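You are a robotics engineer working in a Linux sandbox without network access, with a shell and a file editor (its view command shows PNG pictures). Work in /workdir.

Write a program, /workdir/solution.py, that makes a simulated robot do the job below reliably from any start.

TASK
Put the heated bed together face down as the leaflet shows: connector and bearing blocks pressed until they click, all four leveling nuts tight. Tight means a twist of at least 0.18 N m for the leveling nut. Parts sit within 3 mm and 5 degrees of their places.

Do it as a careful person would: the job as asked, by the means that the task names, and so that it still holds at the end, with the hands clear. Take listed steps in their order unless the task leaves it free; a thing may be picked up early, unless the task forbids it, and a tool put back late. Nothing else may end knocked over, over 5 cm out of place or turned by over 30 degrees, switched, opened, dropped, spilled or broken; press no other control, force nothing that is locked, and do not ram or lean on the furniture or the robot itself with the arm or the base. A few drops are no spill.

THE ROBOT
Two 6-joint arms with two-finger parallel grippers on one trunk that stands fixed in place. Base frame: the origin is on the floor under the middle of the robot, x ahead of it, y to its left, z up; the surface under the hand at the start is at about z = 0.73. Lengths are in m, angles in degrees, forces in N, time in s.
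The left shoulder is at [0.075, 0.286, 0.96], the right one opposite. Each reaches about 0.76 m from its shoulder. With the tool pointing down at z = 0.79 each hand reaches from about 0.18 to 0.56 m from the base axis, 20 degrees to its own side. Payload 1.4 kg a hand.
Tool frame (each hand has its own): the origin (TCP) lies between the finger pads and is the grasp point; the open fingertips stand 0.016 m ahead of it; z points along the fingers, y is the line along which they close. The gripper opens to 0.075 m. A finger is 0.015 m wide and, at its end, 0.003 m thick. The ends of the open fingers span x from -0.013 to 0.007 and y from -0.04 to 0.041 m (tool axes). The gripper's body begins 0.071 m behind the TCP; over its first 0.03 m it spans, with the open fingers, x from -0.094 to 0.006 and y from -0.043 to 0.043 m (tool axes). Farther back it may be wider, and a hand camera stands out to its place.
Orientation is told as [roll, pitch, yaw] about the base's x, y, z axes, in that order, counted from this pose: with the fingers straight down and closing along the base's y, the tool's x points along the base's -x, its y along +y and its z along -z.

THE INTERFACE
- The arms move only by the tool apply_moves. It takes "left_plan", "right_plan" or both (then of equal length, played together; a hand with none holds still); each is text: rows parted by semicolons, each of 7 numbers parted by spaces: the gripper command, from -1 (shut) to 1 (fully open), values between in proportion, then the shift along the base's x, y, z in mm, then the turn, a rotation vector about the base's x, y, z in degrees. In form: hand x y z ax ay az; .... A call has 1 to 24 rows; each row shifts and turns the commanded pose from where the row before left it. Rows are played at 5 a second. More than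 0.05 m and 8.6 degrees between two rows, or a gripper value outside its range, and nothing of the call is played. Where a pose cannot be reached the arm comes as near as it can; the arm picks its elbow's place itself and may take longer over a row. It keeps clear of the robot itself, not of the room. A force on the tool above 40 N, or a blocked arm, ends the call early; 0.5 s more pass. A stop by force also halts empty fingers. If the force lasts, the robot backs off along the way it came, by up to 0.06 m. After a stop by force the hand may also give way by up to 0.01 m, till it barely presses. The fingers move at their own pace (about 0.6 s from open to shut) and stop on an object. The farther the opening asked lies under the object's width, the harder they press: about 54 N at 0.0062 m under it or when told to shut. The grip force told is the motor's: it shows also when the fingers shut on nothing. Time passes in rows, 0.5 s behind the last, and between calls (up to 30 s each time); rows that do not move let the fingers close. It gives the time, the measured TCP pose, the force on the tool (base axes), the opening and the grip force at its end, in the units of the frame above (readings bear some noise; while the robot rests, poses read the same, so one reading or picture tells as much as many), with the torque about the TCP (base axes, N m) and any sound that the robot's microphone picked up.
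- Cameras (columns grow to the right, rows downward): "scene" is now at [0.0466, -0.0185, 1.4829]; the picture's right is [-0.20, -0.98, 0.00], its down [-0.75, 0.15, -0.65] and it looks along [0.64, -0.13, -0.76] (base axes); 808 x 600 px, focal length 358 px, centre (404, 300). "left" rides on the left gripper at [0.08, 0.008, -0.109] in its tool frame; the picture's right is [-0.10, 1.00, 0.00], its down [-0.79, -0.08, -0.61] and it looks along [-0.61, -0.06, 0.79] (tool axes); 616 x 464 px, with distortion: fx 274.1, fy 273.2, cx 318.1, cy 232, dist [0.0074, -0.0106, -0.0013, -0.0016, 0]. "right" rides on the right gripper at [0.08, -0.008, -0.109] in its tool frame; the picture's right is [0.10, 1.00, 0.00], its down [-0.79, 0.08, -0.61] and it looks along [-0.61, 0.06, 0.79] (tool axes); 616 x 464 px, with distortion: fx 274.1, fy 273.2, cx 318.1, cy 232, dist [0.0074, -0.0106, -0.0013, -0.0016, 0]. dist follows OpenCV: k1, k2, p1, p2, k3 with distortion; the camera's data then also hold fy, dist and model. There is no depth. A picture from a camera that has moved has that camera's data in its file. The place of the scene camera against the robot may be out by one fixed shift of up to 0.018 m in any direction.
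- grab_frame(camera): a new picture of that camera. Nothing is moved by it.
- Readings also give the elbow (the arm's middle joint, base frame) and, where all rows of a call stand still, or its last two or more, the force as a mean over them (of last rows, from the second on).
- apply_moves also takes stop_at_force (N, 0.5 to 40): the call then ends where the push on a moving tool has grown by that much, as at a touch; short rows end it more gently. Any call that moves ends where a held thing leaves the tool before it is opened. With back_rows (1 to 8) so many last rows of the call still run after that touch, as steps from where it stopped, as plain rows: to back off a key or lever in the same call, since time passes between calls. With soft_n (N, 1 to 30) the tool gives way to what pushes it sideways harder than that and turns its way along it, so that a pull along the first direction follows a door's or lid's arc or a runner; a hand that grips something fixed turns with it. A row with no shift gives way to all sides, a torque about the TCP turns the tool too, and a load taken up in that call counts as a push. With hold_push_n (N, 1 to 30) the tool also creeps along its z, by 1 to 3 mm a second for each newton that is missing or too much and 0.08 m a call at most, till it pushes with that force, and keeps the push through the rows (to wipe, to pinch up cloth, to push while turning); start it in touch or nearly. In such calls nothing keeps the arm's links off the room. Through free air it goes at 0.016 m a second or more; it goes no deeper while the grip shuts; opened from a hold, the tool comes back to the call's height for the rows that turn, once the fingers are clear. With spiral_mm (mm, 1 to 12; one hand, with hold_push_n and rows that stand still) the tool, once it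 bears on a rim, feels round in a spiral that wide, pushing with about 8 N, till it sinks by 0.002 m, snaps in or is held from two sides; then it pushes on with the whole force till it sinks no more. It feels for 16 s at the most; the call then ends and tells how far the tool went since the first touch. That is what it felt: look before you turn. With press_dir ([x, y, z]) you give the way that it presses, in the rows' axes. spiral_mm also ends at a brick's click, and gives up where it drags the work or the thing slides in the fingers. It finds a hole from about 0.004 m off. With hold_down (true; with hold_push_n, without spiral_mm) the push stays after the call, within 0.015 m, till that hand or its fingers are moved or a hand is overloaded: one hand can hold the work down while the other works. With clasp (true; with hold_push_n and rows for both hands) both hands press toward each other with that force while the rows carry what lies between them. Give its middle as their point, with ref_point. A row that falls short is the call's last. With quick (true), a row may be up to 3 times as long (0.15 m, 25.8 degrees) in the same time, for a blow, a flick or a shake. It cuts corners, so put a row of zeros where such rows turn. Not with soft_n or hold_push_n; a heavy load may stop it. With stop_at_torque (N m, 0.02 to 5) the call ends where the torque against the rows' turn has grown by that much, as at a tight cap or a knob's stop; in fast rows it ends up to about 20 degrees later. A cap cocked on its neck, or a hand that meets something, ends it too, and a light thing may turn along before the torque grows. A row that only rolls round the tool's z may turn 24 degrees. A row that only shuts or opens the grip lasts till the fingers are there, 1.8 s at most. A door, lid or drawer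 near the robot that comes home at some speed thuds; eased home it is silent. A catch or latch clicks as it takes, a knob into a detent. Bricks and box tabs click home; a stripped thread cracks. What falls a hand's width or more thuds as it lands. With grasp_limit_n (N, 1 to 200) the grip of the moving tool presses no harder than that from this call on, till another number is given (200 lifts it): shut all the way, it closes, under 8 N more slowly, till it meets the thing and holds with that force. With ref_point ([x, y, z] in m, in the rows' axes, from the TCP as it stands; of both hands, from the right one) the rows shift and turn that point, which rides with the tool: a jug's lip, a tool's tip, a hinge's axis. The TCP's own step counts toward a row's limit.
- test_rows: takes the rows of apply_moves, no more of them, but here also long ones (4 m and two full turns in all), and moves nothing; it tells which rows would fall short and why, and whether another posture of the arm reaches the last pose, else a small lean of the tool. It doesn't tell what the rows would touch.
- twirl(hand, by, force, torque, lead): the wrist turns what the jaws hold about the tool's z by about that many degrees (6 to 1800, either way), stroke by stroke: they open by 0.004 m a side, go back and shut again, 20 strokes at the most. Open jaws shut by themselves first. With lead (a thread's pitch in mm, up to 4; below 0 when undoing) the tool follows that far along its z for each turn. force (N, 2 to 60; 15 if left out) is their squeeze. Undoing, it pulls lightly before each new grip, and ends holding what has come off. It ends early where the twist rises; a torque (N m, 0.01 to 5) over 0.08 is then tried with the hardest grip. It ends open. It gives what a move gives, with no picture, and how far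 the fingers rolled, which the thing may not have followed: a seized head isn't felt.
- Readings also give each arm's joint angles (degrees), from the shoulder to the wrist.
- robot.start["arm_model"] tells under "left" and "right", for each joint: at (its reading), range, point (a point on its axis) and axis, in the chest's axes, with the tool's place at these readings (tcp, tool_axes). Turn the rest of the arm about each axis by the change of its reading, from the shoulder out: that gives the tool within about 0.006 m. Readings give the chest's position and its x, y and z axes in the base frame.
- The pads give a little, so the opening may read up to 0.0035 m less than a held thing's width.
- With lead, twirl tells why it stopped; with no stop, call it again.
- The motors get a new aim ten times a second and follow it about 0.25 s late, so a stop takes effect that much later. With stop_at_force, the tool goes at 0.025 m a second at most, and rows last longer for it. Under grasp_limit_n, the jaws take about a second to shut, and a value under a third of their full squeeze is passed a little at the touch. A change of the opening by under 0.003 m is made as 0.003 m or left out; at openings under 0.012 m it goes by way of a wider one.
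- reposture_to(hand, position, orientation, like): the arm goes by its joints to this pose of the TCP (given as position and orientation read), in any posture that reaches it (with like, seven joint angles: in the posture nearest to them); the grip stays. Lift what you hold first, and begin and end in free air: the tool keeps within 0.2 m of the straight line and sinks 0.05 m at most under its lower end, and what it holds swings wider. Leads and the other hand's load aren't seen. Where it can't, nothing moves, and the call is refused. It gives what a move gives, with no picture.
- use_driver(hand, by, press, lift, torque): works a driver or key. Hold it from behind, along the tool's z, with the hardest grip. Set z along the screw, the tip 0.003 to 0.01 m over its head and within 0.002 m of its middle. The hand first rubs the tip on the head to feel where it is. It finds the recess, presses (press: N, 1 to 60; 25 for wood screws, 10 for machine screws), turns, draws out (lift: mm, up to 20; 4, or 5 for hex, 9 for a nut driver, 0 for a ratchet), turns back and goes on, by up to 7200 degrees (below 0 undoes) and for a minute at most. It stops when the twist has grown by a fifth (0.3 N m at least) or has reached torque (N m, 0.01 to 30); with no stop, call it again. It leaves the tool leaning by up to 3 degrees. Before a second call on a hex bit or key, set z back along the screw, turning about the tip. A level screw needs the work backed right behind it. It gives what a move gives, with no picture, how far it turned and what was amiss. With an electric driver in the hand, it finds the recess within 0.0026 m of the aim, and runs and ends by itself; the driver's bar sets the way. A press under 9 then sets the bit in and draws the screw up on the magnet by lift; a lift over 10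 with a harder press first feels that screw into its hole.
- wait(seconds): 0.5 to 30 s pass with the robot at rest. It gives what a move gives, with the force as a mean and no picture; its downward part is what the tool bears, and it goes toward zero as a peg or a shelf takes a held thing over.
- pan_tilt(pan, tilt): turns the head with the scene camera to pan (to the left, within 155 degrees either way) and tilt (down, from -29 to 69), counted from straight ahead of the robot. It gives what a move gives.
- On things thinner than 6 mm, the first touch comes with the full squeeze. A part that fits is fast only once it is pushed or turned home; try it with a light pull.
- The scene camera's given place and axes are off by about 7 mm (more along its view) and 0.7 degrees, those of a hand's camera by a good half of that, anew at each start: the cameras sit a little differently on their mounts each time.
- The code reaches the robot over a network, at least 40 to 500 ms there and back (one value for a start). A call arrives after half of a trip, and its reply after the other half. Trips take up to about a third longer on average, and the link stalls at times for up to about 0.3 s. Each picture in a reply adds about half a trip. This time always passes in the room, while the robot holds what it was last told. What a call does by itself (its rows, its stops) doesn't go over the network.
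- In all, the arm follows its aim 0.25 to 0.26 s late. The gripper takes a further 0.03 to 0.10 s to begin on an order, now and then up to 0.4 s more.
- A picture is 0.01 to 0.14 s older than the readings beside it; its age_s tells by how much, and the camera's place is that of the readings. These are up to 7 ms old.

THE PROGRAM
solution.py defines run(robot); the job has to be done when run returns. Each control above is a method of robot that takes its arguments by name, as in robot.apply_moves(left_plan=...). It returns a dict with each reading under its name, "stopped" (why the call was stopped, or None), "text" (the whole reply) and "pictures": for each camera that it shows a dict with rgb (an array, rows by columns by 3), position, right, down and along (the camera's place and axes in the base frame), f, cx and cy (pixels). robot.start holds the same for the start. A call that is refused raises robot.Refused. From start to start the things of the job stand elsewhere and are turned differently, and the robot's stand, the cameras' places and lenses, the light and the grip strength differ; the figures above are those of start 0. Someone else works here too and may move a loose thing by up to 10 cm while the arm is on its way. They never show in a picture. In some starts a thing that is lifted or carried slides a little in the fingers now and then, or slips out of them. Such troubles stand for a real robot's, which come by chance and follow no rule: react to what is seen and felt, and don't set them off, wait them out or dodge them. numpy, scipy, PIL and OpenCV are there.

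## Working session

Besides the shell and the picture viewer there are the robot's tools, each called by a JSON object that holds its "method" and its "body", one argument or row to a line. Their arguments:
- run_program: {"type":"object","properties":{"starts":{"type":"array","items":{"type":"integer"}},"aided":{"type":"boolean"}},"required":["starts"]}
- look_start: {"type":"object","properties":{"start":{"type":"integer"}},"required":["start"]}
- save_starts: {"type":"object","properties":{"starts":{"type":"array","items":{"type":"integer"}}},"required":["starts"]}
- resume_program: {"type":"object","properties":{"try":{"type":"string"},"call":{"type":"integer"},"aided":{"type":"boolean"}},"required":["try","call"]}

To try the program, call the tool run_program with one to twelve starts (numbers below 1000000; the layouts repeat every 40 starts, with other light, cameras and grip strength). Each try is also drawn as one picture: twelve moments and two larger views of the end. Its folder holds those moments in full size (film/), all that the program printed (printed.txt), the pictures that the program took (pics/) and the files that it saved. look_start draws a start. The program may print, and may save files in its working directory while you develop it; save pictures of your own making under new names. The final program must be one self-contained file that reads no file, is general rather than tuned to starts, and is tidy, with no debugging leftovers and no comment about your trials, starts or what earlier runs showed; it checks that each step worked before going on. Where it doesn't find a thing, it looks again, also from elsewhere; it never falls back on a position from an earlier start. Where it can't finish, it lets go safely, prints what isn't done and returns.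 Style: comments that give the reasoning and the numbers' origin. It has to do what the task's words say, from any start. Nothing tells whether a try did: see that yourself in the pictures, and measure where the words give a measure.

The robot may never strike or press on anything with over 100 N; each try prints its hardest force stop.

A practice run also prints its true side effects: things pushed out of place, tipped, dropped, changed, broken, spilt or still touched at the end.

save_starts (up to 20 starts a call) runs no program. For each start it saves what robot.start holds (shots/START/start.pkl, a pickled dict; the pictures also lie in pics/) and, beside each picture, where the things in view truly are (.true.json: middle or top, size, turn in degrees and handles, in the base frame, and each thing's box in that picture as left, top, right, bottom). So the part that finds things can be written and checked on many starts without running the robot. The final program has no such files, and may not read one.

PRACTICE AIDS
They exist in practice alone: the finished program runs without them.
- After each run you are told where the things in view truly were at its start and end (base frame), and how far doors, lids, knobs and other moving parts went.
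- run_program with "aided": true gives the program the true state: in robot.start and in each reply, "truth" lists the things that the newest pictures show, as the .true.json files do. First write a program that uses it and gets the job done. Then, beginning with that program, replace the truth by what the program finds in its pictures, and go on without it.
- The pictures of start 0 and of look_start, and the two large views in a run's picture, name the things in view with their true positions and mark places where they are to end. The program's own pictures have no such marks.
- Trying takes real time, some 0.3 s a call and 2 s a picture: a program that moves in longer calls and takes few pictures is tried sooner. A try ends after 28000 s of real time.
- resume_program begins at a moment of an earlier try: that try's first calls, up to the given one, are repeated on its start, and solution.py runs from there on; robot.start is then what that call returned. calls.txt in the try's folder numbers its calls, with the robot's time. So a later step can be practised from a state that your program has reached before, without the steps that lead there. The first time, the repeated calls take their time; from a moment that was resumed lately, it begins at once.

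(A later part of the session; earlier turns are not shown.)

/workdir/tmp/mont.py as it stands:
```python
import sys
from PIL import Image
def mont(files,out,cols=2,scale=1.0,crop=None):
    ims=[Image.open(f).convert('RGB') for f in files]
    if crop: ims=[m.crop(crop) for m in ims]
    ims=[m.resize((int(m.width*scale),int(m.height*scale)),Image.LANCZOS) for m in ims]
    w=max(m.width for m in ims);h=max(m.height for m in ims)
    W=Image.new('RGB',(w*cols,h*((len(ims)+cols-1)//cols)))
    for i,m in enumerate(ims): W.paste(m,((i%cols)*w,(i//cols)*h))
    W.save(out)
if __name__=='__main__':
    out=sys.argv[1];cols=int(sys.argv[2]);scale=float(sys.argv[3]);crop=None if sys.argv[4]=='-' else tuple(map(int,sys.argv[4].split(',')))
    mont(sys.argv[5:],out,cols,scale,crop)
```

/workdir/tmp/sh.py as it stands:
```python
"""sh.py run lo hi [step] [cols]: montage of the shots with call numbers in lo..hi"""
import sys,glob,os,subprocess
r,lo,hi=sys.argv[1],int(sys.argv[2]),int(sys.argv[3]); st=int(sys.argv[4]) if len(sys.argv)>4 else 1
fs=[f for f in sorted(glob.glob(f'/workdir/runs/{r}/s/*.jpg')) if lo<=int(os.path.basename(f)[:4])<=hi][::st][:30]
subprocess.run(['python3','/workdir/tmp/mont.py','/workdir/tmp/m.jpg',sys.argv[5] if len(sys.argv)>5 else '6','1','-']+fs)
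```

```bash
cd /workdir; cp -r src src_v4; cat tmp/ed.py; for s in 8 39 33 4 21; do awk '/^=====/{f=($3=="connector")} f' runs/027_start$s/log.txt | grep "^=====\|  press\|TROUBLE\|  set\|examine" | cut -c1-170; done
```

```text
def sub(f,a,b,n=1):
    f='/workdir/'+f; s=open(f).read(); assert s.count(a)>=1,(f,a); assert n==0 or s.count(a)==n,(f,a,s.count(a)); open(f,'w').write(s.replace(a,b))
def cut(f,a,b,new):
    f='/workdir/'+f; s=open(f).read(); assert s.count(a)==1,(f,a,s.count(a)); i=s.index(a); j=s.index(b,i+1) if b else len(s); open(f,'w').write(s[:i]+new+s[j:])
===== 327.3 connector  cost 11.47 left from [409.  306.2 746.9] 89.88 to [380. 335. 748.] 90.0 tilts 12.12 12.0 [ -0.  -13.7  11.6] 18.0 [ 10.  30. 121.  29.   9.  80.]
  set [ 0.1 -0.  -0.9 -0.1  0.5  0.4]
examine connector False 0.81 [380.  345.  747.1] [380.7 344.2 747.1] tilt 89.94 #213 TRUE-mine [0.8 0.4 0.9] tilt 90 yaw -0
===== 368.4 connector  cost 8.07 left from [380.7 344.2 747.1] 89.94 to [379.3 -93.7 742.5] 6.0 tilts 35.94 48.0 [ -0.  -13.4  21.9] 18.0 [-48.  41. 115. -22. -11.  -7.]
  set [-1.5  2.4 -2.1  0.8  0.6  0.3]
examine connector False 0.84 [378.4 -92.4 750.3] [377.7 -90.  751.4] tilt 0.24 #240 TRUE-mine [ 0.7 -0.1  0.6] tilt 0 yaw 1
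===== 411.0 connector final cost 2.02 left from [377.7 -90.  751.4] 0.24 to [485.8  39.5 746. ] 0.0 tilts 18.19 18.0 [-0.  -4.2 27.8] 18.0 [-32.  55.  71.  41.   7.  34.]
  press 8 True [-0.3, -0.2, 10.7] [ 0.   0.1 -0.  -0.   0.   0.1] []
  press 15 True [1.9, -1.4, 17.5] [-0.   0.1  0.2 -0.3  0.   0.1] []
  press 22 True [-0.6, -0.4, 22.6] [-0.   0.3  0.8 -0.5  0.1  0.1] []
  press 29 True [-2.6, 0.6, 28.7] [-0.   1.1  0.8 -0.5  0.1  0.3] ['snap']
===== 360.9 connector  cost 8.47 left from [385.6 246.8 747. ] 90.4 to [ 347.1 -200.1  742.5] 6.0 tilts 36.4 48.0 [ -0.  -13.4  21.9] 18.0 [-61.  52.  92. -12.  -1.  -1.]
  set [-0.5  3.9 -0.2  0.5  0.5  0.1]
examine connector False 0.38 [ 347.2 -197.2  752.2] [ 340.9 -197.4  767.1] tilt 179.78 #216 TRUE-mine [-14.7  80.9 -19.1] tilt 90 yaw 16
examine connector True 0.17 [ 347.2 -197.2  752.2] [ 336.6 -198.8  783.1] tilt 179.74 #219 TRUE-mine [-10.5  82.4 -35.1] tilt 90 yaw 16
TROUBLE the connector is not where it was set down @ do do mount set_down 420.1 assemble do
examine connector False 0.79 [ 327.5 -117.5  752. ] [ 328.3 -116.8  746.8] tilt 90.09 #245 TRUE-mine [-1.5  0.8  1.2] tilt 90 yaw -1
===== 474.1 connector  cost 10.31 right from [ 328.3 -116.8  746.8] 90.09 to [331.9 115.9 742.9] 12.0 tilts 30.09 48.0 [ -0.  -14.2  20.8] 18.0 [ 56.  41. 115. -22.   2. 
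  set [-1.6 -3.5 -2.3 -0.5  0.3  0.7]
examine connector False 0.86 [331.3 114.3 750.4] [329.7 112.2 751.5] tilt 0.25 #272 TRUE-mine [0.6 0.  0.5] tilt 0 yaw 0
===== 516.1 connector final cost 2.18 right from [329.7 112.2 751.5] 0.25 to [492.9 -35.5 746. ] 0.0 tilts 18.12 18.0 [-0.  -4.2 27.8] 18.0 [ 33.  60.  62.  47. -13. -35.
  press 8 True [0.5, -0.2, 9.1] [ 0.  -0.1  0.2 -0.1  0.1 -0.1] []
  press 15 True [0.3, 0.5, 15.4] [ 0.1  0.2  0.7 -0.8  0.1 -0.2] ['snap']
===== 404.5 connector  cost 8.16 left from [360.6 102.6 747.1] 90.32 to [402.5 329.  742.5] 6.0 tilts 42.32 42.0 [ -0.  -12.5  23. ] 18.0 [ 29.  55.  95.  51. -35.  57.]
  set [ 1.1 -0.6 -2.5 -0.   0.1  0.7]
examine connector False 0.82 [403.6 327.3 749.9] [403.8 328.2 752.4] tilt 0.36 #212 TRUE-mine [ 0.6 -1.3 -0.4] tilt 0 yaw -0
===== 454.3 connector final cost 1.7 left from [403.8 328.2 752.4] 0.36 to [439.6  53.2 746. ] 0.0 tilts 0.36 0.0 [ 0.   0.  26.5] 18.0 [-38.  55.  70.  52.  -0. -48.]
  press 8 True [1.1, -1.4, 11.2] [ 0.1  0.2 -0.  -0.4 -0.2  0. ] []
  press 15 True [-0.1, 0.2, 14.3] [ 0.   0.6  0.2 -1.1 -0.3 -0. ] ['snap']
===== 485.6 connector  cost 11.56 left from [310.5 127.7 747.1] 89.92 to [370. 340. 748.] 90.0 tilts 12.08 12.0 [ -0.  -13.7  11.6] 18.0 [ 11.  27. 125.  25.  10.  80.]
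  set [-1.6 -0.5 -1.6 -0.2  0.8  0.3]
examine connector False 0.81 [368.4 349.5 746.3] [368.4 347.3 747.5] tilt 90.06 #259 TRUE-mine [-2.5 -1.   0.5] tilt 90 yaw 0
===== 536.7 connector  cost 8.97 left from [368.4 347.3 747.5] 90.06 to [318.5 -57.4 742.9] 12.0 tilts 30.06 48.0 [ -0.  -14.2  20.8] 18.0 [-53.  32. 134. -35.  -7.  -2.]
  set [ 1.1  0.6 -1.3  0.6  0.1  0.4]
examine connector False 0.29 [320.7 -58.7 751.3] [315.7 -68.4 774.6] tilt 171.07 #285 TRUE-mine [ 36.5 -12.1 -26.6] tilt 90 yaw -19
examine connector True 0.11 [320.7 -58.7 751.3] [327.4 -69.8 773.5] tilt 26.27 #287 TRUE-mine [ 24.7 -10.3 -25.5] tilt 90 yaw -4
TROUBLE the connector is not where it was set down @ do do mount set_down 598.2 assemble do
examine connector False 0.76 [350.  -77.5 752. ] [351.6 -78.9 746.8] tilt 90.0 #312 TRUE-mine [ 0.7 -0.6  1.2] tilt 90 yaw -1
===== 656.1 connector  cost 9.57 right from [351.6 -78.9 746.8] 90.0 to [387.4 178.5 742.9] 12.0 tilts 30.0 48.0 [ -0.  -14.2  20.8] 18.0 [ 60.  55.  86.  -1. -21. -21.]
  set [-0.4 -1.9  0.6 -0.5 -0.1 -0.8]
examine connector False 0.88 [388.8 177.7 753.3] [385.4 176.2 751.3] tilt 0.58 #342 TRUE-mine [-0.1 -0.6  0.7] tilt 0 yaw -0
===== 719.1 connector final cost 2.02 left from [385.4 176.2 751.3] 0.58 to [489.   45.5 746. ] 0.0 tilts 18.53 18.0 [-0.  -4.2 27.8] 18.0 [-32.  54.  73.  37.   8.  36.]
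TROUBLE the connector has shifted too far in the fingers @ do do mount put_on fit_connector line_up 749.5 assemble do
  set [-11.5   2.2  -6.2   1.2   1.7   0.7]
examine connector False 0.82 [374.1 178.1 745.1] [366.  174.3 746.7] tilt 89.8 #374 TRUE-mine [-0.5 -0.4  1.3] tilt 90 yaw 1
===== 809.5 connector  cost 9.44 left from [366.  174.3 746.7] 89.8 to [318.5 -57.4 742.9] 12.0 tilts 29.8 48.0 [ -0.  -14.2  20.8] 18.0 [-53.  32. 134. -35.  -7.  -2.]
  set [-0.4  0.7 -1.2  0.8  0.2  0.2]
examine connector False 0.89 [319.2 -58.7 751.5] [317.7 -56.7 752. ] tilt 0.26 #426 TRUE-mine [ 1.8 -0.8 -0. ] tilt 0 yaw 1
===== 878.1 connector final cost 2.28 left from [317.7 -56.7 752. ] 0.26 to [489.1  45.1 746. ] 0.0 tilts 12.2 12.0 [-2.8  0.  28.2] 12.0 [-32.  60.  61.  51. -12. -53.]
  press 8 True [1.8, -1.6, 10.7] [-0.   0.4 -0.6  0.2  0.1 -0. ] []
  press 15 True [1.4, -1.6, 15.0] [-0.   0.6  0.3 -0.7  0.1 -0.1] ['snap']
===== 301.2 connector  cost 8.58 left from [508.6 165.7 747.1] 89.9 to [378.7 149.3 742.5] 6.0 tilts 41.91 42.0 [ -0.  -12.5  23. ] 18.0 [ -51.   39.  132.    4.   41. -1
  set [-0.3  1.4 -1.   0.4  0.1 -0.1]
examine connector False 0.88 [379.3 151.1 751.4] [378.2 151.4 751.5] tilt 0.48 #192 TRUE-mine [1.5 0.6 0.5] tilt 0 yaw 0
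===== 348.3 connector final cost 1.66 left from [378.2 151.4 751.5] 0.48 to [376.3  21.3 746. ] 0.0 tilts 0.48 0.0 [ 0.   0.  26.5] 12.0 [-46.  51.  80.  53.   0. -48.]
  press 8 True [-0.1, -0.4, 12.0] [-0.2  0.   0.1 -0.4 -0.   0.1] []
  press 15 True [-0.1, -0.2, 16.5] [-0.1  0.4  0.1 -0.6 -0.1  0. ] []
  press 22 True [-0.8, -0.3, 23.6] [-0.2  0.7  0.3 -1.  -0.1  0.1] ['snap']
```

```bash
cd /workdir; sed -n 200,217p runs/027_start39/calls.txt | tr '\n' ';'; echo; sed -n 268,286p runs/027_start4/calls.txt | tr '\n' ';'; echo; awk '/^===== 360.9/{f=1} /^===== 474.1/{f=0} f' runs/027_start39/log.txt | cut -c1-190; awk '/^===== 536.7/{f=1} /^===== 656.1/{f=0} f' runs/027_start4/log.txt | cut -c1-190; python3 tmp/sh.py 027_start39 196 220 1 7; cp tmp/m.jpg tmp/m1.jpg; python3 tmp/sh.py 027_start4 260 290 1 7; python3 -c "
import cv2,numpy as np
a,b=cv2.imread('/workdir/tmp/m1.jpg'),cv2.imread('/workdir/tmp/m.jpg'); w=max(a.shape[1],b.shape[1]); cv2.imwrite('/workdir/tmp/m.jpg',np.vstack([np.pad(i,((0,0),(0,w-i.shape[1]),(0,0))) for i in (a,b)]))"
```

```text
200 379.2 s apply_moves;201 379.3 s grab_frame;202 381.0 s apply_moves;203 386.7 s apply_moves;204 390.5 s apply_moves;205 390.6 s grab_frame;206 392.4 s apply_moves;207 393.6 s apply_moves;208 395.2 s apply_moves;209 396.8 s apply_moves;210 398.6 s apply_moves;211 404.0 s apply_moves;212 405.2 s apply_moves;213 408.1 s apply_moves;214 408.1 s grab_frame;215 412.3 s apply_moves;216 412.4 s grab_frame;217 418.3 s apply_moves;
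268 556.2 s apply_moves;269 556.5 s grab_frame;270 558.5 s apply_moves;271 564.4 s apply_moves;272 567.7 s apply_moves;273 568.0 s grab_frame;274 570.1 s apply_moves;275 571.5 s apply_moves;276 572.9 s apply_moves;277 574.4 s apply_moves;278 576.0 s apply_moves;279 577.8 s apply_moves;280 579.8 s apply_moves;281 584.8 s apply_moves;282 588.9 s apply_moves;283 589.2 s grab_frame;284 594.1 s apply_moves;285 594.4 s grab_frame;286 598.2 s apply_moves;
===== 360.9 connector  cost 8.47 left from [385.6 246.8 747. ] 90.4 to [ 347.1 -200.1  742.5] 6.0 tilts 36.4 48.0 [ -0.  -13.4  21.9] 18.0 [-61.  52.  92. -12.  -1.  -1.]
  take connector 0.84 [ 0.1 -1.1  0.5 -0.8  0.1 -1.3] 0 open 46.0 room 12.68 gap [  3.   -0.6 -12.2  -0.8  -1.   -1.5] #195 TRUE-mine [ 1.6 -1.5  0.6] tilt 90 yaw -1
  take connector 0.9 [-0.3  0.1  0.1 -0.5 -0.   0.2] 0 open 46.0 room 12.68 gap [ 0.1 -0.3  0.1 -0.6 -0.2 -0.1] #198 TRUE-mine [ 1.9 -1.5  0.6] tilt 90 yaw -1
  shut 17.4 18.0 31.9
   look 0.76 0  moved [-0.6  0.8  1.3  1.8  2.3  1.1] #201 TRUE-mine [ 1.4 -1.5 -0.3] tilt 90 yaw 0
   slid? 0.5 0.62 [-0.8  1.2 -0.2  4.8  3.   0.2]
   look 0.5 0  moved [ 0.6  0.3  0.7  0.3 -2.3 -0.2] #205 TRUE-mine [-1.3  0.   0.4] tilt 5 yaw -2
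  set [-0.5  3.9 -0.2  0.5  0.5  0.1]
examine connector False 0.38 [ 347.2 -197.2  752.2] [ 340.9 -197.4  767.1] tilt 179.78 #216 TRUE-mine [-14.7  80.9 -19.1] tilt 90 yaw 16
examine connector True 0.17 [ 347.2 -197.2  752.2] [ 336.6 -198.8  783.1] tilt 179.74 #219 TRUE-mine [-10.5  82.4 -35.1] tilt 90 yaw 16
TROUBLE the connector is not where it was set down @ do do mount set_down 420.1 assemble do
  in place? strain relief 0.68 [-0.   0.8  0.5  0.1  1.2 -1.1] 149 #228 TRUE-mine [ 0.2 -0.6  0.5] tilt 0 yaw -2
spots connector [(0.91, 328, -118), (0.81, 545, -568), (0.46, 450, 152)]
examine connector False 0.79 [ 327.5 -117.5  752. ] [ 328.3 -116.8  746.8] tilt 90.09 #245 TRUE-mine [-1.5  0.8  1.2] tilt 90 yaw -1
spots short spacer [(0.79, 248, 185)]
spots tall spacer [(0.88, 415, 117), (0.82, 333, 42), (0.78, 525, 495), (0.72, 405, 335), (0.15, 543, -310)]
spots carriage [(0.85, 503, 210)]
spots bearing block [(0.81, 388, -300), (0.78, 448, -220)]
spots leveling nut [(0.91, 540, -308), (0.9, 313, -318), (0.86, 290, -140), (0.85, 405, -130), (0.41, 498, 485), (0.21, 318, -418)]
SAVED c01_245 call 245 cpu 35.74
===== 536.7 connector  cost 8.97 left from [368.4 347.3 747.5] 90.06 to [318.5 -57.4 742.9] 12.0 tilts 30.06 48.0 [ -0.  -14.2  20.8] 18.0 [-53.  32. 134. -35.  -7.  -2.]
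  take connector 0.82 [-0.3  0.1 -0.2  0.6 -0.5  1. ] 0 open 46.0 room 13.0 gap [ -0.6   0.8 -14.    0.3  -0.4   1.1] #263 TRUE-mine [-2.1 -1.2  0.6] tilt 90 yaw -1
  take connector 0.81 [-0.2  0.  -0.1  0.4 -0.2 -0. ] 0 open 46.0 room 13.0 gap [-0.8  0.8  0.3  0.4 -0.4  0.5] #265 TRUE-mine [-1.8 -1.2  0.6] tilt 90 yaw -0
  shut 17.2 18.0 34.5
   look 0.96 0  moved [-0.2 -0.1 -0.7  1.  -1.7 -0.6] #269 TRUE-mine [-2.  -1.   1.1] tilt 90 yaw 0
   look 0.6 34  moved [0. 0. 0. 0. 0. 0.] #273 TRUE-mine [1.3 0.6 1.2] tilt 13 yaw -0
  set [ 1.1  0.6 -1.3  0.6  0.1  0.4]
examine connector False 0.29 [320.7 -58.7 751.3] [315.7 -68.4 774.6] tilt 171.07 #285 TRUE-mine [ 36.5 -12.1 -26.6] tilt 90 yaw -19
examine connector True 0.11 [320.7 -58.7 751.3] [327.4 -69.8 773.5] tilt 26.27 #287 TRUE-mine [ 24.7 -10.3 -25.5] tilt 90 yaw -4
TROUBLE the connector is not where it was set down @ do do mount set_down 598.2 assemble do
  in place? strain relief 0.77 [ 0.5  0.9 -0.8 -1.3  0.2 -1.5] 100 #295 TRUE-mine [-0.4  0.1  0.5] tilt 0 yaw -1
spots connector [(0.92, 350, -78), (0.56, 355, -393), (0.56, 278, 62)]
examine connector False 0.76 [350.  -77.5 752. ] [351.6 -78.9 746.8] tilt 90.0 #312 TRUE-mine [ 0.7 -0.6  1.2] tilt 90 yaw -1
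spots short spacer [(0.94, 440, 377), (0.17, 393, 572), (0.09, 355, 532)]
spots tall spacer [(0.89, 373, 237), (0.79, 343, 420), (0.7, 520, 170), (0.45, 430, 552), (0.37, 375, 537)]
spots carriage [(0.85, 500, 275)]
spots bearing block [(0.8, 455, -258), (0.71, 255, 22), (0.16, 545, 410), (0.14, 508, -180)]
spots leveling nut [(0.95, 480, -85), (0.94, 515, -203), (0.94, 358, -113), (0.94, 413, -183), (0.28, 470, 547), (0.26, 490, 540)]
SAVED c01_312 call 312 cpu 47.89
```

View /workdir/tmp/m.jpg

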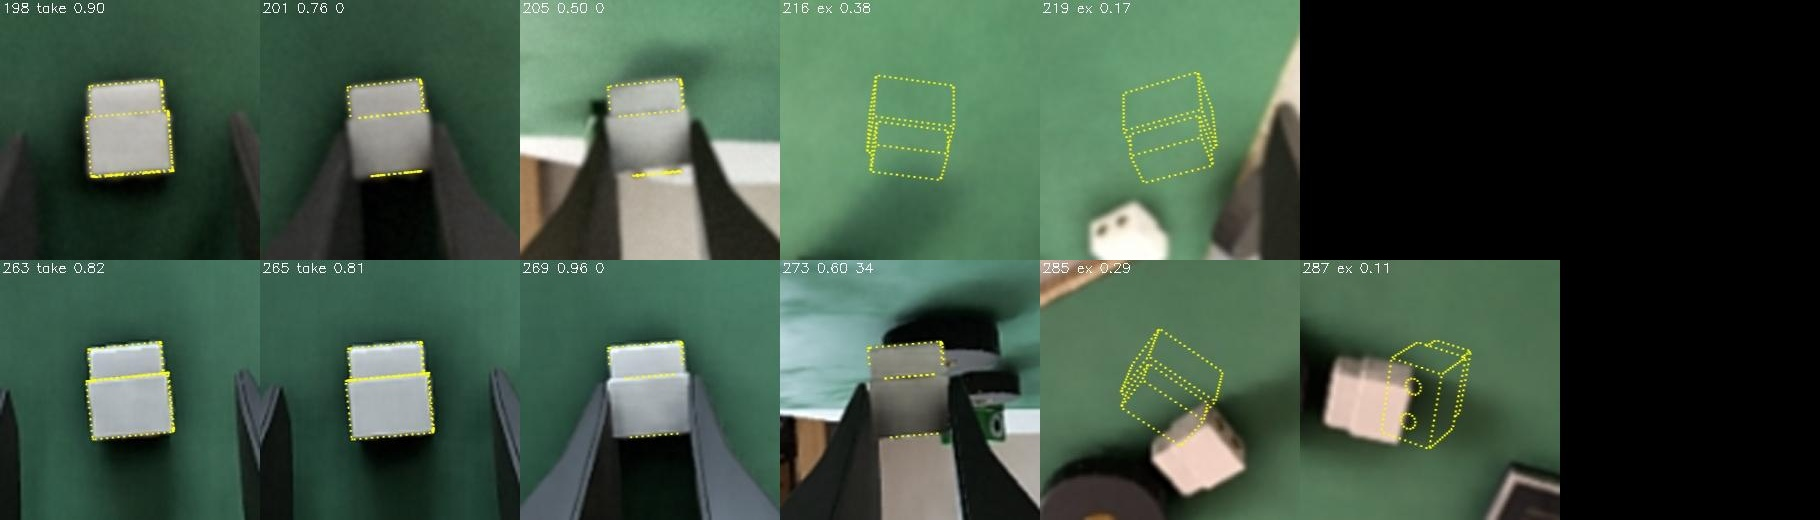

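```bash
cd /workdir; ls; wc -l src/*.py
```

```text
build.py
dev
lg.sh
pics
res.sh
runs
shots
solution.py
src
src_v1
src_v2
src_v3
src_v4
start0
tmp
   186 src/10_geometry.py
   117 src/15_parts.py
   105 src/17_camera.py
   301 src/20_arm.py
   215 src/30_plate.py
   262 src/40_finding.py
   115 src/50_moves.py
   160 src/60_cell.py
    74 src/65_survey.py
   187 src/70_grasps.py
   187 src/75_handling.py
   183 src/80_fitting.py
   146 src/85_nuts.py
   107 src/88_near.py
   146 src/90_job.py
  2491 total
```

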